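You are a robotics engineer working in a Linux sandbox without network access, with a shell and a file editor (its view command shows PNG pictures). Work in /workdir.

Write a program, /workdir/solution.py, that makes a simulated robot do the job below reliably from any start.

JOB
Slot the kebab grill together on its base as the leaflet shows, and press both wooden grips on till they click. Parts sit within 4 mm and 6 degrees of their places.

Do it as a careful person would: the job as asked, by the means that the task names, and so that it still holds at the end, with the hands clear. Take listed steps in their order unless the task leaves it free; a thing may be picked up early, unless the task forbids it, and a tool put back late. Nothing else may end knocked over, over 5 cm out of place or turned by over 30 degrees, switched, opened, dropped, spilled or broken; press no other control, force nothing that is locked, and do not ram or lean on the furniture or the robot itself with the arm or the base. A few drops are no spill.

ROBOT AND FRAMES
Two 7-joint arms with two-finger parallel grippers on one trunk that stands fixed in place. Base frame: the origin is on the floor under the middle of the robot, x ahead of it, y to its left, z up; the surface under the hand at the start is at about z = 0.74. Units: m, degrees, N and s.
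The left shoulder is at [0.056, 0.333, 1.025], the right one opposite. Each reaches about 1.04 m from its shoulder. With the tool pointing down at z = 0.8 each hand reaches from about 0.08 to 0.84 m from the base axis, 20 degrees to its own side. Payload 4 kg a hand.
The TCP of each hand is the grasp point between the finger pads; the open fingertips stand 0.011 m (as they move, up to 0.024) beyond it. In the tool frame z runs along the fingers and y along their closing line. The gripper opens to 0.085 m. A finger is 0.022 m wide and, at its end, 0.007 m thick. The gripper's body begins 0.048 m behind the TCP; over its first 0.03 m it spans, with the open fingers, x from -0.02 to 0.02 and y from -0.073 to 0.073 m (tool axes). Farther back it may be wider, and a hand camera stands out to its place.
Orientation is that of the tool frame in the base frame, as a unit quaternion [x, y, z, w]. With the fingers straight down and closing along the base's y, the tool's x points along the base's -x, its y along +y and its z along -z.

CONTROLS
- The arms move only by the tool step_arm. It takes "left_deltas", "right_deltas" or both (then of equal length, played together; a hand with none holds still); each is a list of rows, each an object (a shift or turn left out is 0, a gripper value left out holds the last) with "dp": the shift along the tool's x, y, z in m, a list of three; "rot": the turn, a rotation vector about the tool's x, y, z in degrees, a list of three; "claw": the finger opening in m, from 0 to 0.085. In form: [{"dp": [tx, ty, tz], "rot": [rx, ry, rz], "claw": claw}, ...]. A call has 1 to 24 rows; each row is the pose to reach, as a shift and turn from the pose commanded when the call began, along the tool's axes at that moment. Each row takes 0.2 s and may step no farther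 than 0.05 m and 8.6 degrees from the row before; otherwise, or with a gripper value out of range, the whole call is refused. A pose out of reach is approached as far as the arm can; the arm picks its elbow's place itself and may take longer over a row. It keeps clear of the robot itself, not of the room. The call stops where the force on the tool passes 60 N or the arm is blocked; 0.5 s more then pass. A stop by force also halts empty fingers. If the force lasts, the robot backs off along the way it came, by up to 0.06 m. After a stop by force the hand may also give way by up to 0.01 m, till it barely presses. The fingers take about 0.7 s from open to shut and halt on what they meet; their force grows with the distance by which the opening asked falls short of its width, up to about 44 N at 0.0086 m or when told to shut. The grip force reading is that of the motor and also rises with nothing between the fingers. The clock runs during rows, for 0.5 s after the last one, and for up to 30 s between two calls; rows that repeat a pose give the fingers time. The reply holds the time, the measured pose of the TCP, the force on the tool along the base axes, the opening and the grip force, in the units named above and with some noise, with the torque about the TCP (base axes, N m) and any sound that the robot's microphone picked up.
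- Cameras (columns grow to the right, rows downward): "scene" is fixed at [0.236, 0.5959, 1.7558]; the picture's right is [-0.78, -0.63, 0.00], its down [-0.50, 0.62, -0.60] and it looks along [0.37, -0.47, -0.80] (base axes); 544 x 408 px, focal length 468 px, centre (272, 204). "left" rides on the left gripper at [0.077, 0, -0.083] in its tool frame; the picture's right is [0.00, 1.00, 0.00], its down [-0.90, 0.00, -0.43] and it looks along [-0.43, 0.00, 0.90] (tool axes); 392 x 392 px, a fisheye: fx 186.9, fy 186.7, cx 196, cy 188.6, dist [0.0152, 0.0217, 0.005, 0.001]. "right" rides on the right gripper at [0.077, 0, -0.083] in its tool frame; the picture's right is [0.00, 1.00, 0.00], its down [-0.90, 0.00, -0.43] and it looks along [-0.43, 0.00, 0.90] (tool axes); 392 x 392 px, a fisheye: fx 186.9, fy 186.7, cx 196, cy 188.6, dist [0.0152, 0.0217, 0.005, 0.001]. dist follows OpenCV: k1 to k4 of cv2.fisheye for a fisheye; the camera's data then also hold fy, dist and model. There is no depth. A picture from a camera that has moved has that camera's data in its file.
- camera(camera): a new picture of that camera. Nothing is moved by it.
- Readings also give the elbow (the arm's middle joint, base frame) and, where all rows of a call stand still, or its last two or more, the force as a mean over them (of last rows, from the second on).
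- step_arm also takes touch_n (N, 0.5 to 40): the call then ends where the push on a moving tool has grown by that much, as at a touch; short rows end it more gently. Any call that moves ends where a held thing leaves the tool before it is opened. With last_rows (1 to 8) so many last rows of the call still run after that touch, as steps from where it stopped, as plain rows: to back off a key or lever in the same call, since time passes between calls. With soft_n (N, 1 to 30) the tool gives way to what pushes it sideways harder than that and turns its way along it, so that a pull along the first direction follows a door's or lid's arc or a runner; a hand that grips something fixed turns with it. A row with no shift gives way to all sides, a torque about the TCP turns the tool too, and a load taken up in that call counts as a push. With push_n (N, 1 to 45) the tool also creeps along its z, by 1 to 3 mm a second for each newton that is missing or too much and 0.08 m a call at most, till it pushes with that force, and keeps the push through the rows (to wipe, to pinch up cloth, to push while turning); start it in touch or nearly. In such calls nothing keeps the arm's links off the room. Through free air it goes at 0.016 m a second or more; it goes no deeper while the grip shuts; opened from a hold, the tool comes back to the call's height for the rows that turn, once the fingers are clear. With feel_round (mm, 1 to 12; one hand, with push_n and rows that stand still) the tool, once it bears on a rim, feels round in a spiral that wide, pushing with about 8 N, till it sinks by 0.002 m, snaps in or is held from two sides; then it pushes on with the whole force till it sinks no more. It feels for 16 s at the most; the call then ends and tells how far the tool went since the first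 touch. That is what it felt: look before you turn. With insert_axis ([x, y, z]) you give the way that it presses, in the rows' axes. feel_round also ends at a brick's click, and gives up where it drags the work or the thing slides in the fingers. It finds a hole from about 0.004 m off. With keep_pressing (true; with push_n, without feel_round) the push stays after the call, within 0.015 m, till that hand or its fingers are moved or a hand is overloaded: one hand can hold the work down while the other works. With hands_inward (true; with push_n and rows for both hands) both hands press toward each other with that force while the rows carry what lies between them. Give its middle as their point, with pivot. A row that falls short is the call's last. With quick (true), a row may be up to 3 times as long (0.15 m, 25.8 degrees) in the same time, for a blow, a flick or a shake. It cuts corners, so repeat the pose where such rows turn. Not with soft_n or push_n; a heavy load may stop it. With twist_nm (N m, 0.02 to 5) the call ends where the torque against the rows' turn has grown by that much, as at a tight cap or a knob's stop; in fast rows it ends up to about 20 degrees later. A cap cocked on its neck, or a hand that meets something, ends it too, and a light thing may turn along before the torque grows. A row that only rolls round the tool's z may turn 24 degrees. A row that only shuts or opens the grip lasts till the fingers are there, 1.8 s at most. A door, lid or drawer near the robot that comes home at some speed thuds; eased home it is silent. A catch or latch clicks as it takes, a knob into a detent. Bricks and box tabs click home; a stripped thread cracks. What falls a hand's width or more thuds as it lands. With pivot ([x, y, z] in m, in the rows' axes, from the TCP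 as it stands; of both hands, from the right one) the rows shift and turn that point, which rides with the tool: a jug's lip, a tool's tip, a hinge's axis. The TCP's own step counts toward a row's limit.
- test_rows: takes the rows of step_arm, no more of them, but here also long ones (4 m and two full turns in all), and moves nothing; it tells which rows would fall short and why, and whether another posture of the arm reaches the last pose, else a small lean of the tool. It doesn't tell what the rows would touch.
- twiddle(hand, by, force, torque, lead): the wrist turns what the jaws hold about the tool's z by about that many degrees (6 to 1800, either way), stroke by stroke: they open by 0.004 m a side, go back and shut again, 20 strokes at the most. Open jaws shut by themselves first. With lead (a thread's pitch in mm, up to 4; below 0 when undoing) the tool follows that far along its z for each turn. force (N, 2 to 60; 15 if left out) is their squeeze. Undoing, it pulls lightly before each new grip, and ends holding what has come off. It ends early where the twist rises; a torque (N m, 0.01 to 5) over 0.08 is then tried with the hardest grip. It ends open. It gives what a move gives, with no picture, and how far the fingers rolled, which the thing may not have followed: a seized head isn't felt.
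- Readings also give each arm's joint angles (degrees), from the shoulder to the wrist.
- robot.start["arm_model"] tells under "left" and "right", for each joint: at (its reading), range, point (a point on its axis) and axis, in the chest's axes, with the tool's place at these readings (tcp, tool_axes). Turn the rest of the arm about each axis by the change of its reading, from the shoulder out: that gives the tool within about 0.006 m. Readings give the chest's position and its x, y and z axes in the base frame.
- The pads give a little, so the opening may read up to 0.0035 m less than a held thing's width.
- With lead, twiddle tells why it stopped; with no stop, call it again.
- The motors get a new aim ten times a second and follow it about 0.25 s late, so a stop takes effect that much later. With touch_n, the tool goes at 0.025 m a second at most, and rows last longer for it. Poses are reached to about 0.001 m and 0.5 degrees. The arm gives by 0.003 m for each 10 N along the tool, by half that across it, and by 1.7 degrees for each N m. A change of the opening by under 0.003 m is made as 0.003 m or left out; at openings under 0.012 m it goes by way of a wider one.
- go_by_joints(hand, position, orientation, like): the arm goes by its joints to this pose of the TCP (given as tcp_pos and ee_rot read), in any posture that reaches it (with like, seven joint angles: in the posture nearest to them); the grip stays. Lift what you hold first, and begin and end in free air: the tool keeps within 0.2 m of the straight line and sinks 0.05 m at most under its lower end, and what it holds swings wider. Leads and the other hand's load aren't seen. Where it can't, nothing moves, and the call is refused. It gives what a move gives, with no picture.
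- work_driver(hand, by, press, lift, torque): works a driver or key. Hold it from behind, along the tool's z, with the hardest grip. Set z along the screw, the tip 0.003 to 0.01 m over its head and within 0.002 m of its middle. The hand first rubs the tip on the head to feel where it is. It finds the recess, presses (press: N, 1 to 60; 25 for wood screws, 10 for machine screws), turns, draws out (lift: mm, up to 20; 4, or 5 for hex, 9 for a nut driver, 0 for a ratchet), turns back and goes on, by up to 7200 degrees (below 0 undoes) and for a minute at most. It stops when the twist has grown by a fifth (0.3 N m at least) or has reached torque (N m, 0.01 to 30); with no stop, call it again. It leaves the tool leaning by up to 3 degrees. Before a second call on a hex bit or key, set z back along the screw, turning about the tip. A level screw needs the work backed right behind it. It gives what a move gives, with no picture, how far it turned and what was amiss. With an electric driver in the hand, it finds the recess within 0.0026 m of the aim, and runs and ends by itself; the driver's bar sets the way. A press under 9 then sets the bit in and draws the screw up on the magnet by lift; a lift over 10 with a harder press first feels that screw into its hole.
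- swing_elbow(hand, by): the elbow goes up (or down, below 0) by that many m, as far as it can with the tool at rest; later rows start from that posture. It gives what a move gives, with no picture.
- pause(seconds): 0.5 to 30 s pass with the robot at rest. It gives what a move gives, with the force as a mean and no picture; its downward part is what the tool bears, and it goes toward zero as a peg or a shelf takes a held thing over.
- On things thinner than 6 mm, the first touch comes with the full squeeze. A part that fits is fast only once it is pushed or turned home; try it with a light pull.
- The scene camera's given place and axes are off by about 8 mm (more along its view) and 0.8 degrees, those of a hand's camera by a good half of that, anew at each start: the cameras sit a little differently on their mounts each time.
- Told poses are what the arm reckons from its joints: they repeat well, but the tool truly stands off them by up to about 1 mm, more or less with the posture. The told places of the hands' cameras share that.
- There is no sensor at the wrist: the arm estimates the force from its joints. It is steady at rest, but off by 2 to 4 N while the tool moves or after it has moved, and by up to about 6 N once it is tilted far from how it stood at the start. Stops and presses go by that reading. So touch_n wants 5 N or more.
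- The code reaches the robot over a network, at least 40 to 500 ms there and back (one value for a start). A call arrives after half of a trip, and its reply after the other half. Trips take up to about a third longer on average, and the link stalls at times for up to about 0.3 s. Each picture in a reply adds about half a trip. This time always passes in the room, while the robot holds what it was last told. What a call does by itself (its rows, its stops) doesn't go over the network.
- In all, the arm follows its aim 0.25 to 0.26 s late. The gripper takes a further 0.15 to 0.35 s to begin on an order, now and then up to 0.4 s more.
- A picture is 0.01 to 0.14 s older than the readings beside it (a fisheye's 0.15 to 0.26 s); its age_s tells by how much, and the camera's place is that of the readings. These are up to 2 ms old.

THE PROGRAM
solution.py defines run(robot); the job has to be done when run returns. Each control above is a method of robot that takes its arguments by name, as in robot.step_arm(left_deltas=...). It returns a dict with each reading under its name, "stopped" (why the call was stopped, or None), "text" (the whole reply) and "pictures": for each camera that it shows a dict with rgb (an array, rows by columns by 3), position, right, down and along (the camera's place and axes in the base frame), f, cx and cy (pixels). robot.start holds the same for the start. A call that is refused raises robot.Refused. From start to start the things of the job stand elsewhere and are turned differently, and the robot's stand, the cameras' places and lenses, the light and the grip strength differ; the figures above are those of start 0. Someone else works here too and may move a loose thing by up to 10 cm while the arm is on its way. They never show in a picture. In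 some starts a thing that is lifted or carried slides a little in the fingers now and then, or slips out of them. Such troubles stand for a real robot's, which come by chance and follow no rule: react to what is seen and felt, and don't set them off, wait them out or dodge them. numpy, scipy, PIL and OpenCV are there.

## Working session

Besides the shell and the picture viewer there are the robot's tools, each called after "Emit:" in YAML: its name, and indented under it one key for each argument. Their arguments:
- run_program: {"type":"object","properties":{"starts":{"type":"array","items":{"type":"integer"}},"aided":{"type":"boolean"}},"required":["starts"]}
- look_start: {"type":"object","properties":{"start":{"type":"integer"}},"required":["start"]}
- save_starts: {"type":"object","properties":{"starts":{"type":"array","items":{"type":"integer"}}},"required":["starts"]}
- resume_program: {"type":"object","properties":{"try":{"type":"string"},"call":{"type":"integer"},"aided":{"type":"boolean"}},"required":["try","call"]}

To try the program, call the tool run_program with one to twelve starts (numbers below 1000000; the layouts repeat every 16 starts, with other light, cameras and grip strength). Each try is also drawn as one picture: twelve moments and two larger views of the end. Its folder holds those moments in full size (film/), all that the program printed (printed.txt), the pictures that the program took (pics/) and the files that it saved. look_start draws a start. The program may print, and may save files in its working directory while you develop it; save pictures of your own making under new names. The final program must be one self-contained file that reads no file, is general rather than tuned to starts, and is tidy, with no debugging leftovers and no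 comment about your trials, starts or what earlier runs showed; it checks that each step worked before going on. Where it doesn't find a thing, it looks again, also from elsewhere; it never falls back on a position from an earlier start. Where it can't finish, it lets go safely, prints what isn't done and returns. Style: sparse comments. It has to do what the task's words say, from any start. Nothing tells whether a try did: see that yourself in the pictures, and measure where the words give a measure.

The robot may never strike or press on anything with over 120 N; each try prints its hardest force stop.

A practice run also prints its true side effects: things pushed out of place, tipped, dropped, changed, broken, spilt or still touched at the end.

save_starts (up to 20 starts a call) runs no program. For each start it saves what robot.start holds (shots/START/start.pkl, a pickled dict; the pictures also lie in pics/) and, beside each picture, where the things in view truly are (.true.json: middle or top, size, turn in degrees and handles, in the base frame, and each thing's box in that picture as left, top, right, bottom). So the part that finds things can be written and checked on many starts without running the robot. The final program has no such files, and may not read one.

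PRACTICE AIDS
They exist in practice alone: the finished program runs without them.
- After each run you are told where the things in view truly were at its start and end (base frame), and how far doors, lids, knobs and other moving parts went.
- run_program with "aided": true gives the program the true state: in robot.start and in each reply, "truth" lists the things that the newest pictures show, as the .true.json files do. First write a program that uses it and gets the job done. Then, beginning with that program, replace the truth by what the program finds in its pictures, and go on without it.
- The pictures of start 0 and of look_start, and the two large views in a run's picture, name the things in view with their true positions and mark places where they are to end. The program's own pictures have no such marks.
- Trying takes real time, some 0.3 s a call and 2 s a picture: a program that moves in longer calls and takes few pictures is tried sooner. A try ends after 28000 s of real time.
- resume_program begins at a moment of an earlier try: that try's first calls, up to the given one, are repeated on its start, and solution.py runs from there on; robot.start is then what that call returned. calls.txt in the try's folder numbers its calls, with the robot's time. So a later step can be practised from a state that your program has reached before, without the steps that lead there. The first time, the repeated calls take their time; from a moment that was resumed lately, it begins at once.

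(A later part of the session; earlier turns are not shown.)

Emit:
run_program:
  starts: [14,5]
  aided: true

```text
start 14: the program ran to its end; ended at 342 s after 233 calls; force stops 0; side effects: none; picture: runs/007_start14/film.png
truly, at the start (base frame, m): grill base middle [0.611, 0.047, 0.758], turned -85.0 degrees; grill end plate middle [0.582, 0.39, 0.827], turned 0.0 degrees; grill end plate middle [0.646, 0.39, 0.827], turned 0.0 degrees; grill side plate middle [0.454, 0.39, 0.792], turned -90.0 degrees; grill side plate middle [0.518, 0.39, 0.792], turned -90.0 degrees; charcoal plate middle [0.427, -0.275, 0.761], turned -103.0 degrees; wire grid middle [0.663, -0.25, 0.759], turned -94.0 degrees; wooden grip middle [0.449, -0.033, 0.751], turned -152.0 degrees; wooden grip middle [0.4, 0.156, 0.751], turned -62.0 degrees
truly, at the end (base frame, m): 
-1.3, -1.2, -0.9] T [0.29, -0.24, -0.09] gap 0.0264 44.9 J [47, 66, -42, 1, 41, 105, -42] E [ 0.33 -0.06  1.2 ]
 316.1 right press 2 [0.5458, 0.1949, 1.0139] F [-0.7, 0.5, -0.5] T [0.04, -0.26, 0.13] gap 0.0264 45.1 J [46, 65, -41, 5, 39, 103, -44] E [ 0.33 -0.06  1.2 ]
 317.2 right press 3 [0.5462, 0.1959, 1.0112] F [0.3, 1.1, -0.2] T [0.1, -0.07, 0.09] gap 0.0264 44.6 J [45, 65, -41, 6, 38, 102, -44] E [ 0.33 -0.07  1.2 ]
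 318.5 right press 4 [0.5472, 0.196, 1.0077] F [0.7, 0.3, -0.8] T [0.07, 0.04, 0.03] gap 0.0264 44.6 J [45, 65, -41, 8, 38, 101, -45] E [ 0.33 -0.07  1.21]
 319.7 right press 5 [0.5465, 0.1964, 1.0046] F [0.2, 0.1, -0.8] T [0.0, -0.07, 0.07] gap 0.0264 44.8 J [44, 64, -41, 10, 38, 100, -46] E [ 0.34 -0.07  1.21]
 320.8 right press 6 [0.5469, 0.1972, 1.0017] F [-0.2, 0.4, -0.3] T [-0.04, -0.1, 0.06] gap 0.0264 44.7 J [44, 65, -41, 10, 38, 100, -46] E [ 0.34 -0.07  1.21]
 322.0 right press 7 [0.5471, 0.1975, 0.9986] F [0.1, -0.2, 0.3] T [0.06, -0.01, 0.16] gap 0.0264 45.0 J [44, 64, -41, 12, 38, 99, -46] E [ 0.34 -0.08  1.21]
 323.3 right press 8 [0.5476, 0.1978, 0.9962] F [0.4, 0.3, -0.6] T [0.03, -0.06, -0.02] gap 0.0264 44.5 J [43, 64, -41, 12, 38, 98, -46] E [ 0.34 -0.08  1.21]
 324.4 right press 9 [0.5481, 0.1977, 0.9932] F [0.9, -0.2, -0.5] T [-0.01, 0.1, 0.01] gap 0.0264 45.0 J [43, 64, -41, 14, 38, 97, -47] E [ 0.34 -0.08  1.21]
 325.6 right press 10 [0.5483, 0.1988, 0.9904] F [0.9, 0.4, -0.3] T [0.01, 0.02, 0.02] gap 0.0264 45.0 J [43, 64, -41, 14, 38, 97, -47] E [ 0.34 -0.08  1.21]
 326.8 right press 11 [0.5481, 0.1985, 0.9874] F [1.1, 0.8, -0.3] T [0.03, 0.02, 0.07] gap 0.0264 45.0 J [42, 64, -41, 15, 38, 96, -48] E [ 0.34 -0.08  1.21]
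 327.9 right press 12 [0.5487, 0.1992, 0.984] F [1.1, 1.6, -0.7] T [-0.15, 0.09, 0.09] gap 0.0264 44.7 J [42, 64, -41, 16, 37, 96, -48] E [ 0.34 -0.08  1.21]
  truth pressed wooden grip [0.549, 0.201, 0.971] -55.0 96
   * 329.2 ['heard: thud']
 329.2 right claw 0.050 [0.5486, 0.1992, 0.9842] F [1.0, 1.6, -0.3] T [-0.13, 0.08, 0.09] gap 0.0504 0.0 J [42, 64, -41, 16, 37, 96, -48] E [ 0.34 -0.08  1.21]
 331.8 right claw 0.000 [0.5445, 0.1934, 1.0255] F [-0.4, 0.2, -0.2] T [0.22, -0.07, 0.04] gap 0.0 34.1 J [46, 65, -40, 2, 38, 105, -43] E [ 0.33 -0.06  1.2 ]
not seen wooden grip
 335.8 right claw 0.085 [0.542, 0.1913, 1.035] F [-0.1, -1.1, 0.7] T [0.42, -0.08, 0.07] gap 0.0852 0.0 J [46, 65, -39, 1, 38, 106, -42] E [ 0.33 -0.06  1.21]
[]
   ! off by [-139.4 -424.7 -137. ] [ 6.968  -5.2019  0.1735]

start 5: the program ran to its end; ended at 380 s after 228 calls; force stops 0; side effects: none; picture: runs/007_start5/film.png
truly, at the start (base frame, m): grill base middle [0.58, 0.068, 0.758], turned 85.0 degrees; grill end plate middle [0.582, 0.39, 0.827], turned 0.0 degrees; grill end plate middle [0.646, 0.39, 0.827], turned 0.0 degrees; grill side plate middle [0.454, 0.39, 0.792], turned -90.0 degrees; grill side plate middle [0.518, 0.39, 0.792], turned -90.0 degrees; charcoal plate middle [0.434, -0.257, 0.761], turned -97.0 degrees; wire grid middle [0.673, -0.372, 0.759], turned 5.0 degrees; wooden grip middle [0.377, 0.199, 0.751], turned -132.0 degrees; wooden grip middle [0.43, 0.107, 0.751], turned -167.0 degrees
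truly, at the end (base frame, m): grill base middle [0.58, 0.068, 0.758], turned 85.0 degrees; grill end plate middle [0.59, 0.183, 0.827], turned 85.0 degrees; grill end plate middle [0.571, -0.046, 0.827], turned 85.0 degrees; grill side plate middle [0.516, 0.074, 0.832], turned 85.0 degrees; grill side plate middle [0.645, 0.062, 0.832], turned -95.0 degrees; charcoal plate middle [0.583, 0.068, 0.816], turned -95.0 degrees; wire grid middle [0.581, 0.069, 0.887], turned 85.0 degrees; wooden grip middle [0.59, 0.134, 0.887], turned -95.0 degrees; wooden grip middle [0.572, -0.021, 0.882], turned 85.0 degrees; leaflet middle [0.912, -0.085, 0.873], turned -92.0 degrees
[-2.1, 1.5, 5.2] T [-0.24, -0.25, 0.21] gap 0.0263 28.5 J [54, 50, 55, 67, -40, 82, -9] E [ 0.26 -0.07  1.29]
 354.1 right press 3 [0.5699, -0.0447, 0.9294] F [-2.2, 1.9, 7.7] T [-0.34, -0.11, 0.2] gap 0.0263 29.1 J [54, 50, 55, 67, -40, 81, -9] E [ 0.26 -0.07  1.29]
 355.4 right press 4 [0.5699, -0.0445, 0.9294] F [-3.5, 0.6, 13.8] T [-0.12, -0.2, 0.09] gap 0.0263 28.5 J [54, 50, 55, 67, -40, 81, -9] E [ 0.26 -0.07  1.29]
 356.8 right press 5 [0.5703, -0.0443, 0.9297] F [-3.7, 0.6, 19.7] T [-0.23, 0.17, 0.06] gap 0.0263 28.9 J [54, 51, 56, 67, -41, 82, -8] E [ 0.26 -0.07  1.29]
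 358.0 right press 6 [0.5703, -0.0442, 0.9297] F [-4.6, 0.7, 24.0] T [-0.24, 0.22, 0.03] gap 0.0263 28.6 J [54, 51, 56, 67, -41, 82, -8] E [ 0.26 -0.07  1.29]
 359.3 right press 7 [0.5705, -0.0439, 0.9293] F [-5.3, -0.3, 26.6] T [-0.23, 0.12, -0.02] gap 0.0263 28.6 J [54, 50, 56, 67, -41, 81, -8] E [ 0.26 -0.07  1.29]
 360.6 right press 8 [0.5711, -0.0437, 0.9264] F [-4.5, -0.4, 26.1] T [-0.24, -0.03, 0.16] gap 0.0263 28.6 J [54, 51, 56, 67, -41, 81, -8] E [ 0.26 -0.07  1.29]
 361.9 right press 9 [0.5714, -0.0438, 0.9237] F [-3.6, 1.3, 25.1] T [-0.42, 0.04, 0.08] gap 0.0263 28.8 J [54, 51, 56, 68, -41, 80, -8] E [ 0.26 -0.07  1.29]
 363.2 right press 10 [0.5718, -0.0441, 0.9204] F [-2.9, -1.8, 26.0] T [0.06, 0.23, 0.04] gap 0.0263 28.6 J [54, 51, 56, 68, -41, 80, -8] E [ 0.26 -0.07  1.29]
 364.6 right press 11 [0.572, -0.044, 0.9181] F [-1.7, 1.3, 25.4] T [-0.39, -0.03, -0.01] gap 0.0263 28.8 J [54, 51, 56, 68, -41, 79, -8] E [ 0.26 -0.07  1.28]
 365.8 right press 12 [0.5723, -0.0439, 0.9146] F [-1.3, -0.1, 26.3] T [-0.17, 0.13, 0.18] gap 0.0263 27.6 J [54, 51, 56, 69, -41, 79, -8] E [ 0.26 -0.07  1.28]
  truth pressed wooden grip [0.571, -0.044, 0.913] -95.0 91
 368.0 right claw 0.050 [0.5723, -0.0436, 0.9145] F [-0.1, 0.4, 1.5] T [-0.18, 0.05, 0.11] gap 0.05 0.3 J [54, 51, 55, 69, -41, 79, -8] E [ 0.26 -0.07  1.29]
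 370.6 right claw 0.000 [0.5699, -0.0455, 0.9599] F [0.5, 1.6, -1.8] T [-0.24, 0.1, -0.02] gap 0.0 23.2 J [53, 49, 56, 63, -38, 86, -10] E [ 0.26 -0.08  1.3 ]
  truth free wooden grip [0.572, -0.02, 0.882] 85.0 49
 372.8 right touch [0.5698, -0.045, 0.9298] F [0.9, 0.8, 0.3] T [-0.21, -0.04, 0.25] gap 0.0 23.5 J [54, 51, 56, 66, -40, 82, -9] E [ 0.26 -0.07  1.29]
 376.5 right push [0.5702, -0.044, 0.9251] F [-10.2, -0.5, 45.8] T [-0.4, 0.48, 0.03] gap 0.0 18.6 J [54, 50, 55, 68, -40, 80, -8] E [ 0.26 -0.07  1.29]
  truth done wooden grip [0.572, -0.021, 0.882] 85.0 49
```

```bash
cd /workdir; cat runs/007*/printed.txt | sed 's/ T \[[^]]*\]//; s/ E \[[^]]*\]//; s/; the commanded.*//' | cut -c1-170
```

```text
  truth  grill end plate [0.582, 0.39, 0.827] 0.0 0
  13.9 left claw 0.000 [0.5821, 0.3902, 0.8858] F [-0.1, -0.7, 0.6] gap 0.0027 40.5 J [-32, 47, -48, 82, 36, 67, 70]
  truth  grill base [0.611, 0.047, 0.758] -85.0 0
   ! off by [-5.3229 60.7624 -0.5   ] [  0.1297  -0.3391 -12.4528]
  22.8 left over [0.6157, -0.0068, 0.9255] F [-1.3, -0.5, -3.1] gap 0.0027 41.5 J [22, 56, -29, 44, 24, 84, -34]
  truth over grill end plate [0.616, -0.006, 0.863] 83.0 1
  25.4 left down, short by 3.1 [0.6152, -0.0249, 0.8891] F [-1.0, 1.8, 7.1] gap 0.0027 40.9 J [24, 59, -28, 44, 24, 81, -39]
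  27.0 left claw 0.025 [0.6152, -0.0252, 0.8894] F [0.3, -0.1, 1.8] gap 0.0249 0.2 J [24, 59, -28, 44, 24, 81, -39]
  truth placed grill end plate [0.612, -0.101, 0.772] -85.0 103
   ! off by [63.9 33.2 -0.5] [-0.2363 -0.0998 -8.7364]
  truth  grill end plate [0.646, 0.39, 0.827] 0.0 0
   ! off by [43.5 25.3  0.5] [ 0.1621 -0.     -6.3237]
   ! off by [30.4 18.9  0. ] [ 0.1621 -0.     -4.4581]
  36.0 left claw 0.000 [0.6764, 0.4089, 0.886] F [0.3, -0.6, 1.1] gap 0.0 36.1 J [-14, 51, -15, 58, 12, 72, -85]
  37.6 left LOST [0.6666, 0.4037, 0.926] F [-0.3, -0.7, -0.2] gap 0.0 36.0 J [-13, 48, -15, 57, 11, 76, -87]
  42.0 left claw 0.085 [0.6661, 0.4034, 1.0798] F [0.2, -1.0, 0.1] gap 0.0852 0.1 J [-10, 47, -13, 30, 10, 104, -83]
[('grill base', [0.611, 0.047, 0.758], -85.0, 0), ('grill end plate', [0.612, -0.101, 0.772], -85.0, 103), ('grill end plate', [0.644, 0.39, 0.827], 0.0, 1), ('grill side
   ! off by [20.4 13.6  0.2] [ 0.1622 -0.     -2.9999]
  truth  grill end plate [0.644, 0.39, 0.827] 0.0 1
   ! off by [14.2 10.   0.1] [-0.081   0.081  -2.1068]
   ! off by [ 2.6  8.8 -2. ] [ 0.      0.3241 -1.4587]
  52.4 left claw 0.000 [0.645, 0.3986, 0.8837] F [-17.5, 0.3, 3.8] gap 0.0351 20.6 J [-14, 47, -14, 67, 11, 68, -89]
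   * 53.7 ['stopped in row 4 (left hand): the held thing left the tool
  truth  grill base [0.611, 0.047, 0.758] -85.0 0
  60.1 left over [0.6011, 0.1622, 0.9262] F [-0.3, 0.6, -0.3] gap 0.0357 11.6 J [2, 44, -32, 70, 22, 72, -38]
  truth over grill end plate [0.643, 0.39, 0.827] 0.0 2
  62.6 left down, short by -3.0 [0.6011, 0.1617, 0.883] F [0.0, -1.8, 0.9] gap 0.0357 11.0 J [1, 47, -31, 73, 24, 66, -39]
  68.1 left claw 0.025 [0.6012, 0.1617, 0.8834] F [0.1, -1.6, 1.1] gap 0.0357 10.5 J [1, 47, -31, 73, 24, 66, -39]
  truth placed grill end plate [0.643, 0.39, 0.827] 0.0 2
  truth  grill side plate [0.454, 0.39, 0.792] -90.0 0
  77.5 left claw 0.000 [0.4538, 0.3903, 0.8161] F [0.3, -1.0, 0.0] gap 0.0027 40.6 J [-42, 42, -49, 113, 44, 46, 57]
  truth  grill base [0.611, 0.047, 0.758] -85.0 0
  85.9 left over [0.6753, 0.0519, 0.9453] F [0.1, -0.8, -3.9] gap 0.0027 40.6 J [16, 63, -44, 27, 38, 96, 51]
  truth over grill side plate [0.676, 0.053, 0.921] -85.0 0
  90.4 left down, short by -3.1 [0.6761, 0.0528, 0.8529] F [0.5, -0.9, -4.1] gap 0.0027 40.0 J [12, 67, -45, 40, 41, 83, 46]
  91.5 left claw 0.025 [0.6757, 0.052, 0.8533] F [0.8, -0.9, 0.0] gap 0.0249 0.2 J [12, 67, -45, 40, 41, 83, 46]
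  truth placed grill side plate [0.744, 0.058, 0.741] -84.0 90
   ! off by [ -1.2   0.3 -20.9] [ 0.0006 -0.3242 -0.0559]
  truth  grill side plate [0.518, 0.39, 0.792] -90.0 0
   ! off by [ -0.6  -0.5 -14.6] [0.    0.    0.081]
   ! off by [-0.3 -0.5 -9.8] [0.    0.    0.081]
 104.1 left claw 0.000 [0.5175, 0.3895, 0.8063] F [0.2, -0.4, 0.1] gap 0.0027 40.6 J [-16, 39, -13, 102, 13, 41, -94]
  truth  grill base [0.611, 0.047, 0.758] -85.0 0
   ! off by [-0.9473  0.6651 -6.7   ] [-0.1549 -0.1691  0.1904]
 113.6 left over [0.5453, 0.042, 0.9393] F [-0.5, -1.0, -5.1] gap 0.0027 41.4 J [6, 50, -54, 68, 38, 79, 29]
  truth over grill side plate [0.546, 0.042, 0.925] 95.0 0
 118.0 left down, short by -7.2 [0.5463, 0.041, 0.8488] F [2.1, -1.4, -2.1] gap 0.0027 40.5 J [6, 55, -51, 76, 43, 69, 25]
 119.4 left claw 0.025 [0.5462, 0.0413, 0.8485] F [1.6, -1.2, 0.1] gap 0.0249 0.2 J [6, 55, -51, 76, 43, 68, 25]
  truth placed grill side plate [0.6, 0.053, 0.781] 96.0 106
  truth  charcoal plate [0.427, -0.275, 0.761] -103.0 0
  truth  charcoal plate [0.427, -0.275, 0.761] -103.0 0
 132.1 right claw 0.000 [0.4269, -0.2753, 0.776] F [0.8, -1.7, 0.8] gap 0.0027 40.5 J [6, 35, -2, 121, 4, 25, 65]
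  truth  grill base [0.611, 0.047, 0.758] -85.0 0
 140.5 right over [0.6108, 0.0465, 0.9599] F [-1.2, 0.9, -6.6] gap 0.0027 40.8 J [32, 57, -8, 30, 6, 93, 59]
  truth over charcoal plate [0.611, 0.046, 0.933] -85.0 0
   * 147.3 ["stopped in row 3 (right hand): the force on the tool changed by as much as was asked
 147.3 right down, short by 7.4 [0.611, 0.0465, 0.8354] F [-0.7, -1.0, -2.1] gap 0.0027 40.2 J [32, 61, -8, 45, 7, 75, 58]
 148.5 right claw 0.014 [0.6111, 0.0467, 0.8357] F [-0.2, 0.0, 0.4] gap 0.0141 0.1 J [32, 61, -8, 46, 7, 74, 58]
  truth placed charcoal plate [0.611, 0.046, 0.808] -85.0 5
   ! off by [-2.7  0.6 -0.9] [-0.     -0.6479  0.081 ]
  truth  wire grid [0.665, -0.261, 0.759] -92.0 0
  truth  wire grid [0.665, -0.261, 0.759] -92.0 0
 161.0 right claw 0.000 [0.5882, -0.2584, 0.7803] F [-0.4, -0.6, 2.2] gap 0.0135 45.0 J [-6, 50, -23, 87, 24, 48, 62]
  truth  grill base [0.611, 0.047, 0.758] -85.0 0
 168.5 right over [0.534, 0.0398, 0.96] F [-2.3, 0.3, 0.5] gap 0.0135 44.7 J [26, 46, -28, 56, 20, 81, 46]
  truth over wire grid [0.597, 0.033, 0.908] -85.0 32
 171.3 right down, short by -0.8 [0.5359, 0.0402, 0.908] F [0.8, -0.8, 4.5] gap 0.0135 44.4 J [26, 49, -27, 62, 21, 73, 45]
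 172.9 right claw 0.035 [0.5355, 0.0401, 0.9081] F [0.4, -0.8, 0.8] gap 0.0348 0.0 J [26, 49, -27, 62, 21, 73, 45]
  truth placed wire grid [0.558, 0.03, 0.814] -95.0 30
  truth  wooden grip [0.449, -0.033, 0.751] -152.0 90
 182.7 right claw 0.000 [0.4495, -0.0329, 0.7671] F [-0.2, -0.8, -1.1] gap 0.0264 44.4 J [21, 48, -26, 96, 29, 42, 57]
 191.7 right claw 0.085 [0.5512, -0.3599, 0.768] F [-0.6, -1.4, -0.6] gap 0.0852 0.0 J [-16, 47, -20, 96, 22, 41, 75]
  truth  wooden grip [0.552, -0.359, 0.751] 180.0 90
   ! off by [ 0.8 -5.5  5.9] [-14.9434  12.3246  13.9555]
 198.7 right tilted [0.5468, -0.3645, 0.7639] F [-4.0, 2.2, 5.5] gap 0.0855 2.6 J [-28, 53, -27, 137, -11, -49, 50]
 199.9 right claw 0.060 [0.5483, -0.3651, 0.7672] F [-4.6, 2.6, 11.2] gap 0.0765 44.3 J [-28, 53, -27, 137, -11, -50, 50]
   * 200.9 ['stopped in row 2 (right hand): the held thing left the tool
   ! off by [ 0.4 -0.2  2. ] [-0.2185  0.0224  0.0689]
 206.6 right stood [0.5594, -0.3592, 0.762] F [1.3, -2.3, 4.6] gap 0.0603 0.3 J [7, 72, 27, 47, -20, 100, 14]
 208.3 right claw 0.085 [0.5593, -0.3592, 0.762] F [0.7, -1.6, 0.5] gap 0.0852 0.0 J [6, 73, 27, 47, -20, 100, 14]
  truth  wooden grip [0.579, -0.351, 0.751] 158.0 90
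 217.3 right claw 0.000 [0.5795, -0.3511, 0.7674] F [0.0, 0.7, 0.4] gap 0.0264 45.0 J [3, 47, 10, 91, -10, 43, 78]
  truth  grill base [0.611, 0.047, 0.758] -85.0 0
  truth tongue grill end plate [0.614, -0.096, 0.777] 115.0 90
  truth over wooden grip [0.607, -0.124, 0.915] 105.0 91
 225.4 right press 1 [0.607, -0.1244, 0.9305] F [-1.4, -0.9, -0.1] gap 0.0264 44.9 J [33, 44, 25, 66, -18, 74, -4]
 226.6 right press 2 [0.6071, -0.1245, 0.9276] F [-1.2, -0.5, -0.3] gap 0.0264 44.5 J [33, 44, 25, 66, -18, 74, -4]
 227.7 right press 3 [0.6071, -0.1244, 0.9251] F [-0.3, -1.0, 0.2] gap 0.0264 44.8 J [33, 44, 25, 66, -18, 74, -4]
 228.9 right press 4 [0.6073, -0.1245, 0.9214] F [0.8, -1.1, 0.2] gap 0.0264 45.3 J [33, 44, 25, 66, -18, 73, -4]
 230.0 right press 5 [0.6072, -0.1244, 0.9186] F [1.1, -1.0, -0.1] gap 0.0264 44.2 J [33, 44, 25, 67, -18, 73, -4]
 231.3 right press 6 [0.6076, -0.1245, 0.9151] F [0.6, -1.3, -0.1] gap 0.0264 45.1 J [33, 45, 25, 67, -18, 72, -4]
 232.4 right press 7 [0.6076, -0.1244, 0.9123] F [0.6, -1.5, 0.5] gap 0.0264 44.8 J [33, 45, 25, 67, -18, 72, -4]
 233.6 right press 8 [0.6073, -0.1248, 0.9096] F [0.4, -1.2, 0.4] gap 0.0264 45.5 J [33, 45, 25, 68, -18, 71, -4]
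 234.7 right press 9 [0.6073, -0.1249, 0.9067] F [0.4, -1.1, 0.3] gap 0.0264 44.5 J [33, 45, 25, 68, -18, 71, -3]
 235.9 right press 10 [0.6072, -0.1245, 0.904] F [0.0, -1.0, 0.2] gap 0.0264 44.9 J [33, 45, 25, 68, -18, 71, -3]
 237.1 right press 11 [0.6076, -0.1246, 0.9014] F [0.9, -0.6, -0.2] gap 0.0264 44.9 J [33, 45, 25, 68, -18, 70, -3]
 238.2 right press 12 [0.6071, -0.1241, 0.8974] F [0.8, -1.0, 0.8] gap 0.0264 44.7 J [33, 46, 25, 69, -18, 70, -3]
  truth pressed wooden grip [0.606, -0.124, 0.875] 109.0 91
 239.5 right claw 0.050 [0.607, -0.1241, 0.8974] F [0.8, -1.0, 1.1] gap 0.0501 0.1 J [33, 46, 25, 69, -18, 70, -3]
 242.1 right claw 0.000 [0.6068, -0.1248, 0.9599] F [-0.9, -0.6, 0.4] gap 0.0 36.4 J [32, 42, 25, 62, -17, 78, -5]
  truth free wooden grip [0.608, -0.133, 0.79] -104.0 90
 244.0 right touch [0.6072, -0.125, 0.9293] F [-0.1, -1.1, 0.4] gap 0.0 36.4 J [32, 44, 24, 66, -17, 74, -4]
 247.5 right push [0.6074, -0.1244, 0.8494] F [0.2, -0.1, 0.4] gap 0.0 36.3 J [32, 48, 22, 72, -18, 63, -3]
  truth done wooden grip [0.608, -0.133, 0.79] -104.0 90
  truth  wooden grip [0.608, -0.133, 0.79] -104.0 90
   ! off by [ 5.9  3.9 19. ] [ 1.2537 -1.078  -0.0225]
 261.8 right claw 0.000 [0.6133, -0.1333, 0.7916] F [-5.1, -6.2, 38.2] gap 0.0321 37.2 J [32, 53, 25, 76, -25, 55, -15]
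   ! off by [-2.9 -0.8 -3.7] [-0.4052  0.2431 -0.1621]
 270.2 right claw 0.085 [0.547, -0.3609, 0.7642] F [1.1, 0.2, 1.1] gap 0.0849 0.1 J [20, 50, 39, 98, -41, 47, -52]
  truth  wooden grip [0.547, -0.356, 0.751] 0.0 90
   ! off by [-0.1  3.7  8.1] [ 19.9839 -17.826   20.5185]
 277.1 right tilted [0.5529, -0.3523, 0.7661] F [1.4, -4.6, 8.4] gap 0.0861 3.9 J [-1, 71, 3, 46, 0, 99, -149]
 278.4 right claw 0.060 [0.554, -0.3515, 0.7687] F [3.5, -2.5, 12.1] gap 0.0615 4.7 J [-1, 71, 3, 46, 0, 100, -149]
   ! off by [ 0.1 -0.3  5.8] [ 13.7723 -12.9013  14.2636]
 285.1 right stood [0.5401, -0.3563, 0.7658] F [-1.9, -3.7, 16.2] gap 0.0585 3.9 J [-65, 75, -55, 133, -6, -33, -112]
 287.4 right claw 0.085 [0.5398, -0.3562, 0.7661] F [-2.3, -0.9, -0.5] gap 0.0852 0.1 J [-65, 75, -55, 133, -6, -34, -111]
   ! off by [-16.4 -19.7  -5.9] [10.814  -7.9049 10.0465]
  truth  wooden grip [0.525, -0.368, 0.751] -23.0 90
   ! off by [-0.6 -0.6 -5.5] [ 7.462  -5.6592  7.0001]
 300.4 right claw 0.000 [0.5241, -0.3687, 0.7649] F [-0.9, 1.6, 5.1] gap 0.0267 44.8 J [-48, 64, -66, 105, 67, 53, 28]
  truth  grill base [0.611, 0.047, 0.758] -85.0 0
   ! off by [-60.6771 -17.8624  46.2   ] [ 5.3925 -4.1301  4.9291]
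  truth tongue grill end plate [0.643, 0.39, 0.827] 0.0 2
   ! off by [-140.9229 -437.5376   86.7   ] [ 5.3312 -3.7852  0.283 ]
  truth over wooden grip [0.544, 0.182, 1.01] -42.0 95
 314.9 right press 1 [0.546, 0.1956, 1.017] F [-1.3, -1.2, -0.9] gap 0.0264 44.9 J [47, 66, -42, 1, 41, 105, -42]
 316.1 right press 2 [0.5458, 0.1949, 1.0139] F [-0.7, 0.5, -0.5] gap 0.0264 45.1 J [46, 65, -41, 5, 39, 103, -44]
 317.2 right press 3 [0.5462, 0.1959, 1.0112] F [0.3, 1.1, -0.2] gap 0.0264 44.6 J [45, 65, -41, 6, 38, 102, -44]
 318.5 right press 4 [0.5472, 0.196, 1.0077] F [0.7, 0.3, -0.8] gap 0.0264 44.6 J [45, 65, -41, 8, 38, 101, -45]
 319.7 right press 5 [0.5465, 0.1964, 1.0046] F [0.2, 0.1, -0.8] gap 0.0264 44.8 J [44, 64, -41, 10, 38, 100, -46]
 320.8 right press 6 [0.5469, 0.1972, 1.0017] F [-0.2, 0.4, -0.3] gap 0.0264 44.7 J [44, 65, -41, 10, 38, 100, -46]
 322.0 right press 7 [0.5471, 0.1975, 0.9986] F [0.1, -0.2, 0.3] gap 0.0264 45.0 J [44, 64, -41, 12, 38, 99, -46]
 323.3 right press 8 [0.5476, 0.1978, 0.9962] F [0.4, 0.3, -0.6] gap 0.0264 44.5 J [43, 64, -41, 12, 38, 98, -46]
 324.4 right press 9 [0.5481, 0.1977, 0.9932] F [0.9, -0.2, -0.5] gap 0.0264 45.0 J [43, 64, -41, 14, 38, 97, -47]
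 325.6 right press 10 [0.5483, 0.1988, 0.9904] F [0.9, 0.4, -0.3] gap 0.0264 45.0 J [43, 64, -41, 14, 38, 97, -47]
 326.8 right press 11 [0.5481, 0.1985, 0.9874] F [1.1, 0.8, -0.3] gap 0.0264 45.0 J [42, 64, -41, 15, 38, 96, -48]
 327.9 right press 12 [0.5487, 0.1992, 0.984] F [1.1, 1.6, -0.7] gap 0.0264 44.7 J [42, 64, -41, 16, 37, 96, -48]
  truth pressed wooden grip [0.549, 0.201, 0.971] -55.0 96
   * 329.2 ['heard: thud']
 329.2 right claw 0.050 [0.5486, 0.1992, 0.9842] F [1.0, 1.6, -0.3] gap 0.0504 0.0 J [42, 64, -41, 16, 37, 96, -48]
 331.8 right claw 0.000 [0.5445, 0.1934, 1.0255] F [-0.4, 0.2, -0.2] gap 0.0 34.1 J [46, 65, -40, 2, 38, 105, -43]
not seen wooden grip
 335.8 right claw 0.085 [0.542, 0.1913, 1.035] F [-0.1, -1.1, 0.7] gap 0.0852 0.0 J [46, 65, -39, 1, 38, 106, -42]
[]
   ! off by [-139.4 -424.7 -137. ] [ 6.968  -5.2019  0.1735]
  truth  grill end plate [0.582, 0.39, 0.827] 0.0 0
  16.2 left claw 0.000 [0.5821, 0.3898, 0.8857] F [-0.5, 0.2, 0.1] gap 0.0029 25.4 J [-26, 43, -35, 83, 26, 63, 76]
  truth  grill base [0.58, 0.068, 0.758] 85.0 0
  25.0 left over [0.5902, 0.1823, 0.9259] F [-0.6, 1.8, -6.5] gap 0.0029 24.8 J [5, 40, -19, 74, 13, 69, -20]
  truth over grill end plate [0.59, 0.182, 0.867] 85.0 0
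  27.8 left down, short by -0.3 [0.5902, 0.1825, 0.8857] F [-1.0, 1.3, 2.5] gap 0.0029 24.1 J [5, 42, -18, 77, 14, 63, -20]
  29.9 left claw 0.025 [0.5902, 0.1826, 0.8859] F [-0.1, 1.3, 1.7] gap 0.0248 0.0 J [5, 42, -18, 77, 14, 63, -20]
  truth placed grill end plate [0.59, 0.18, 0.827] 85.0 2
  truth  grill end plate [0.646, 0.39, 0.827] 0.0 0
  39.9 left claw 0.000 [0.646, 0.3906, 0.8866] F [0.5, 2.0, 1.8] gap 0.0029 24.3 J [-22, 50, -34, 67, 27, 70, 79]
  truth  grill base [0.58, 0.068, 0.758] 85.0 0
  49.2 left over [0.571, -0.0473, 0.9246] F [0.1, 2.1, -4.8] gap 0.0029 25.1 J [30, 52, -19, 49, 15, 81, -39]
  truth over grill end plate [0.572, -0.047, 0.865] 85.0 0
  52.0 left down, short by 0.5 [0.5706, -0.0475, 0.8865] F [-3.2, 0.9, 3.4] gap 0.0029 24.8 J [29, 54, -19, 53, 16, 75, -40]
  53.7 left claw 0.025 [0.5708, -0.0473, 0.8868] F [-0.8, 1.4, 0.2] gap 0.0248 0.1 J [29, 54, -19, 53, 16, 75, -39]
  truth placed grill end plate [0.571, -0.046, 0.827] 85.0 0
  truth  grill side plate [0.454, 0.39, 0.792] -90.0 0
  64.3 left claw 0.000 [0.4539, 0.3903, 0.8159] F [0.8, 2.5, -1.1] gap 0.0029 24.8 J [-7, 31, 3, 114, -2, 35, -79]
  truth  grill base [0.58, 0.068, 0.758] 85.0 0
  74.9 left over [0.5154, 0.0734, 0.9464] F [0.4, 2.1, -3.7] gap 0.0029 24.3 J [9, 39, -37, 78, 24, 71, 48]
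  truth over grill side plate [0.515, 0.074, 0.922] 85.0 1
  79.8 left down, short by 0.1 [0.5158, 0.0734, 0.8561] F [2.9, 0.8, 1.9] gap 0.0029 24.7 J [9, 45, -36, 86, 29, 59, 43]
  81.9 left claw 0.025 [0.5158, 0.0735, 0.8563] F [0.9, 0.7, 0.3] gap 0.0248 0.0 J [9, 45, -36, 86, 28, 59, 43]
  truth placed grill side plate [0.516, 0.074, 0.832] 85.0 0
  truth  grill side plate [0.518, 0.39, 0.792] -90.0 0
  93.3 left claw 0.000 [0.518, 0.3898, 0.8162] F [0.8, 2.6, -0.4] gap 0.0029 25.0 J [-27, 41, -30, 100, 27, 46, 74]
  truth  grill base [0.58, 0.068, 0.758] 85.0 0
 101.5 left over [0.6441, 0.0627, 0.9466] F [0.0, 2.4, -3.4] gap 0.0029 24.7 J [14, 55, -33, 44, 27, 87, 59]
  truth over grill side plate [0.644, 0.063, 0.922] -95.0 1
 106.3 left down, short by 0.5 [0.6446, 0.0626, 0.8565] F [-2.7, 3.6, 0.8] gap 0.0029 24.7 J [13, 58, -32, 53, 28, 74, 56]
 108.7 left claw 0.025 [0.6447, 0.0625, 0.8567] F [-0.6, 3.3, -0.6] gap 0.0248 0.0 J [13, 58, -32, 53, 28, 74, 56]
  truth placed grill side plate [0.644, 0.063, 0.832] -95.0 0
  truth  charcoal plate [0.434, -0.257, 0.761] -97.0 0
  truth  charcoal plate [0.434, -0.257, 0.761] -97.0 0
 122.8 right claw 0.000 [0.4341, -0.2571, 0.7764] F [-3.5, 0.3, 1.3] gap 0.0029 25.0 J [10, 35, -1, 119, 1, 26, 71]
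  truth  grill base [0.58, 0.068, 0.758] 85.0 0
 131.1 right over [0.5809, 0.0681, 0.9593] F [-0.2, 0.2, -5.7] gap 0.0029 24.4 J [36, 54, -4, 36, 4, 90, 46]
  truth over charcoal plate [0.582, 0.068, 0.944] -95.0 0
 138.2 right down, short by 3.2 [0.5814, 0.0682, 0.8312] F [-1.7, -1.2, 3.8] gap 0.0029 24.6 J [36, 59, -5, 51, 4, 71, 46]
 140.2 right claw 0.014 [0.5813, 0.0681, 0.8312] F [-1.5, 0.9, 0.8] gap 0.014 0.1 J [36, 59, -5, 50, 4, 71, 46]
  truth placed charcoal plate [0.582, 0.068, 0.816] -95.0 0
  truth  wire grid [0.673, -0.372, 0.759] 5.0 0
  truth  wire grid [0.673, -0.372, 0.759] 5.0 0
 155.2 right claw 0.000 [0.6658, -0.2957, 0.7806] F [-1.0, 1.1, 0.0] gap 0.0 22.0 J [8, 55, 11, 69, -11, 57, 9]
 156.9 right LOST [0.6663, -0.2955, 0.8211] F [0.9, 0.7, 0.1] gap 0.0 22.4 J [9, 52, 13, 67, -12, 62, 10]
 163.9 right claw 0.085 [0.6664, -0.2954, 1.0807] F [-0.4, 0.5, 1.3] gap 0.0853 0.0 J [7, 46, 14, 32, -10, 104, 5]
[('grill base', [0.58, 0.068, 0.758], 85.0, 0), ('grill end plate', [0.59, 0.183, 0.827], 85.0, 0), ('grill end plate', [0.57, -0.046, 0.827], 85.0, 0), ('grill side plat
  truth  wire grid [0.636, -0.5, 0.759] 2.0 0
  truth  wire grid [0.636, -0.5, 0.759] 2.0 0
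 177.1 right claw 0.000 [0.6338, -0.4232, 0.7809] F [-1.1, -0.5, 1.8] gap 0.0137 29.2 J [-3, 52, 12, 76, -12, 53, 20]
  truth  grill base [0.58, 0.068, 0.758] 85.0 0
 186.5 right over [0.5024, 0.075, 0.9598] F [-0.8, 0.8, -1.4] gap 0.0137 28.7 J [39, 44, -8, 57, 6, 79, 39]
  truth over wire grid [0.575, 0.068, 0.924] 85.0 11
 189.7 right down, short by -0.1 [0.5041, 0.0755, 0.9087] F [-0.6, 0.2, 7.5] gap 0.0137 29.1 J [38, 47, -8, 62, 7, 72, 39]
 191.4 right claw 0.035 [0.5038, 0.0755, 0.9086] F [-0.2, 0.4, 2.5] gap 0.0349 0.0 J [38, 46, -8, 62, 7, 72, 39]
  truth placed wire grid [0.58, 0.069, 0.887] 85.0 0
  truth  wooden grip [0.377, 0.199, 0.751] -132.0 90
 204.5 right claw 0.000 [0.3764, 0.1988, 0.7667] F [-1.8, 1.4, 0.0] gap 0.0263 28.6 J [51, 59, -18, 66, 18, 58, 68]
 215.2 right claw 0.085 [0.55, -0.3594, 0.768] F [-1.3, 0.3, 0.5] gap 0.0853 0.1 J [-6, 45, -5, 97, 5, 39, 89]
  truth  wooden grip [0.55, -0.359, 0.751] -180.0 90
   ! off by [ 0.2 -3.   6.1] [-14.4768  12.4771  14.0627]
 223.2 right tilted [0.5442, -0.362, 0.7641] F [-4.8, 2.7, 7.9] gap 0.086 0.9 J [-40, 61, -45, 137, -22, -54, 70]
 224.8 right claw 0.060 [0.5457, -0.3637, 0.7674] F [-4.6, 1.5, 11.6] gap 0.0778 29.3 J [-40, 60, -45, 137, -22, -55, 69]
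   * 225.9 ['stopped in row 2 (right hand): the held thing left the tool
 232.2 right stood [0.5569, -0.3593, 0.7614] F [-3.0, -0.6, 3.7] gap 0.0605 0.1 J [11, 74, 41, 48, -30, 102, 20]
 234.0 right claw 0.085 [0.5572, -0.3591, 0.7596] F [-1.1, 0.3, 0.8] gap 0.0853 0.1 J [11, 75, 40, 48, -30, 101, 20]
  truth  wooden grip [0.577, -0.352, 0.751] 160.0 90
 244.3 right claw 0.000 [0.5771, -0.3517, 0.7676] F [-1.6, 1.7, 1.4] gap 0.0263 29.1 J [32, 63, 64, 93, -61, 66, -62]
  truth  grill base [0.58, 0.068, 0.758] 85.0 0
   ! off by [ -2.6229 -70.1624   0.6   ] [  0.4493  -0.2491 -13.5257]
  truth tongue grill end plate [0.59, 0.183, 0.827] 85.0 0
   ! off by [  0.6229 -50.3376  -1.1   ] [ 0.4484 -0.2492 -9.7047]
  truth over wooden grip [0.591, 0.133, 0.918] -116.0 91
 255.9 right press 1 [0.5906, 0.1349, 0.9341] F [0.0, -0.6, -1.0] gap 0.0263 28.5 J [42, 71, 57, 2, -57, 107, -55]
 257.2 right press 2 [0.5901, 0.1345, 0.9316] F [-1.3, 1.3, 1.9] gap 0.0263 28.9 J [44, 70, 58, 7, -56, 105, -52]
 258.5 right press 3 [0.5904, 0.1356, 0.9278] F [-1.8, 1.1, 1.4] gap 0.0263 28.9 J [44, 71, 58, 7, -56, 105, -52]
 259.8 right press 4 [0.5904, 0.1354, 0.925] F [-0.5, -0.6, -1.0] gap 0.0263 28.6 J [45, 70, 58, 10, -56, 104, -51]
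 261.1 right press 5 [0.5905, 0.1347, 0.9219] F [-0.2, 0.9, 0.1] gap 0.0263 28.6 J [46, 70, 58, 12, -56, 103, -50]
 262.4 right press 6 [0.5905, 0.135, 0.9194] F [0.1, 0.9, 2.0] gap 0.0263 29.1 J [46, 70, 58, 13, -55, 102, -49]
 263.7 right press 7 [0.5896, 0.1356, 0.9157] F [0.3, 0.6, 1.5] gap 0.0263 28.7 J [47, 70, 58, 15, -55, 102, -49]
 265.0 right press 8 [0.5903, 0.1348, 0.913] F [-1.1, 1.3, 0.8] gap 0.0263 28.7 J [48, 70, 58, 16, -55, 101, -48]
 266.3 right press 9 [0.5904, 0.135, 0.9105] F [-2.6, 0.2, 1.2] gap 0.0263 28.8 J [48, 70, 58, 16, -55, 100, -48]
 267.6 right press 10 [0.5903, 0.1348, 0.9068] F [-0.9, -0.9, 1.5] gap 0.0263 28.8 J [48, 70, 58, 18, -55, 100, -47]
 268.9 right press 11 [0.5901, 0.1349, 0.9039] F [-1.8, -0.2, 1.9] gap 0.0263 28.6 J [49, 70, 58, 19, -54, 99, -47]
 270.2 right press 12 [0.5902, 0.1348, 0.9038] F [-1.4, 0.4, 5.6] gap 0.0263 28.7 J [49, 70, 58, 19, -54, 99, -47]
  truth pressed wooden grip [0.591, 0.135, 0.887] -121.0 91
 272.2 right claw 0.050 [0.59, 0.1348, 0.9036] F [-1.2, 0.9, 1.6] gap 0.0504 0.0 J [49, 70, 58, 19, -54, 99, -47]
 275.4 right claw 0.000 [0.5889, 0.1338, 0.9432] F [-1.2, 1.3, -0.7] gap 0.0 23.1 J [43, 71, 60, 2, -59, 107, -55]
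  truth free wooden grip [0.59, 0.134, 0.887] -95.0 90
   * 277.9 ["stopped in row 1 (right hand): the force on the tool changed by as much as was asked
 277.9 right touch [0.5894, 0.1337, 0.9216] F [-0.6, -0.5, 1.5] gap 0.0 23.1 J [48, 69, 61, 16, -57, 102, -48]
 281.6 right push [0.5893, 0.1342, 0.9212] F [-6.2, -4.1, 44.0] gap 0.0 18.6 J [50, 68, 61, 22, -56, 99, -45]
  truth done wooden grip [0.59, 0.135, 0.887] -95.0 90
   ! off by [  0.9   1.9 -51.7] [-0.7298  0.4045 -0.1138]
   ! off by [ -0.7   0.2 -37. ] [-0.7294  0.4052  0.    ]
  truth  wooden grip [0.43, 0.107, 0.751] -167.0 90
   ! off by [ 0.6 -0.3 -6.7] [0.053  0.2507 0.0741]
 296.9 right claw 0.000 [0.4318, 0.108, 0.7632] F [-6.5, -5.1, 37.3] gap 0.0263 28.4 J [68, 57, 37, 79, -37, 56, 79]
   ! off by [-1.3 -0.3 -4.4] [0.     0.     0.1621]
 308.1 right claw 0.085 [0.5491, -0.3619, 0.7633] F [-0.9, 1.5, 2.0] gap 0.0853 0.1 J [19, 50, 37, 98, -40, 46, 127]
  truth  wooden grip [0.55, -0.362, 0.751] -180.0 90
   ! off by [-3.8  2.1  0.4] [-15.6981  14.5585  17.3825]
 316.1 right tilted [0.5402, -0.3599, 0.7584] F [-16.5, 12.3, 36.4] gap 0.085 0.2 J [23, 56, 44, 138, -142, 59, 160]
 322.1 right claw 0.060 [0.547, -0.3694, 0.7525] F [-3.4, 1.7, 17.2] gap 0.0641 5.1 J [25, 59, 45, 138, -148, 60, 161]
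   * 323.1 ['stopped in row 2 (right hand): the held thing left the tool
 329.4 right stood [0.5573, -0.3621, 0.7614] F [-0.7, -0.6, 4.2] gap 0.0601 0.5 J [13, 76, 49, 48, -37, 103, 23]
 331.0 right claw 0.085 [0.5571, -0.3622, 0.7601] F [-0.6, 0.9, 2.7] gap 0.085 0.1 J [13, 76, 49, 49, -37, 103, 23]
  truth  wooden grip [0.579, -0.348, 0.751] 159.0 90
 341.3 right claw 0.000 [0.5793, -0.3482, 0.7675] F [-1.2, 1.0, 1.4] gap 0.0263 28.5 J [33, 66, 69, 92, -65, 69, -61]
  truth  grill base [0.58, 0.068, 0.758] 85.0 0
  truth tongue grill end plate [0.57, -0.046, 0.827] 85.0 0
  truth over wooden grip [0.571, -0.046, 0.919] 55.0 90
 351.5 right press 1 [0.5699, -0.0454, 0.9306] F [-2.6, 1.4, -0.2] gap 0.0263 28.6 J [54, 50, 55, 66, -40, 82, -9]
 352.8 right press 2 [0.5698, -0.045, 0.9294] F [-2.1, 1.5, 5.2] gap 0.0263 28.5 J [54, 50, 55, 67, -40, 82, -9]
 354.1 right press 3 [0.5699, -0.0447, 0.9294] F [-2.2, 1.9, 7.7] gap 0.0263 29.1 J [54, 50, 55, 67, -40, 81, -9]
 355.4 right press 4 [0.5699, -0.0445, 0.9294] F [-3.5, 0.6, 13.8] gap 0.0263 28.5 J [54, 50, 55, 67, -40, 81, -9]
 356.8 right press 5 [0.5703, -0.0443, 0.9297] F [-3.7, 0.6, 19.7] gap 0.0263 28.9 J [54, 51, 56, 67, -41, 82, -8]
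 358.0 right press 6 [0.5703, -0.0442, 0.9297] F [-4.6, 0.7, 24.0] gap 0.0263 28.6 J [54, 51, 56, 67, -41, 82, -8]
 359.3 right press 7 [0.5705, -0.0439, 0.9293] F [-5.3, -0.3, 26.6] gap 0.0263 28.6 J [54, 50, 56, 67, -41, 81, -8]
 360.6 right press 8 [0.5711, -0.0437, 0.9264] F [-4.5, -0.4, 26.1] gap 0.0263 28.6 J [54, 51, 56, 67, -41, 81, -8]
 361.9 right press 9 [0.5714, -0.0438, 0.9237] F [-3.6, 1.3, 25.1] gap 0.0263 28.8 J [54, 51, 56, 68, -41, 80, -8]
 363.2 right press 10 [0.5718, -0.0441, 0.9204] F [-2.9, -1.8, 26.0] gap 0.0263 28.6 J [54, 51, 56, 68, -41, 80, -8]
 364.6 right press 11 [0.572, -0.044, 0.9181] F [-1.7, 1.3, 25.4] gap 0.0263 28.8 J [54, 51, 56, 68, -41, 79, -8]
 365.8 right press 12 [0.5723, -0.0439, 0.9146] F [-1.3, -0.1, 26.3] gap 0.0263 27.6 J [54, 51, 56, 69, -41, 79, -8]
  truth pressed wooden grip [0.571, -0.044, 0.913] -95.0 91
 368.0 right claw 0.050 [0.5723, -0.0436, 0.9145] F [-0.1, 0.4, 1.5] gap 0.05 0.3 J [54, 51, 55, 69, -41, 79, -8]
 370.6 right claw 0.000 [0.5699, -0.0455, 0.9599] F [0.5, 1.6, -1.8] gap 0.0 23.2 J [53, 49, 56, 63, -38, 86, -10]
  truth free wooden grip [0.572, -0.02, 0.882] 85.0 49
 372.8 right touch [0.5698, -0.045, 0.9298] F [0.9, 0.8, 0.3] gap 0.0 23.5 J [54, 51, 56, 66, -40, 82, -9]
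 376.5 right push [0.5702, -0.044, 0.9251] F [-10.2, -0.5, 45.8] gap 0.0 18.6 J [54, 50, 55, 68, -40, 80, -8]
  truth done wooden grip [0.572, -0.021, 0.882] 85.0 49
```

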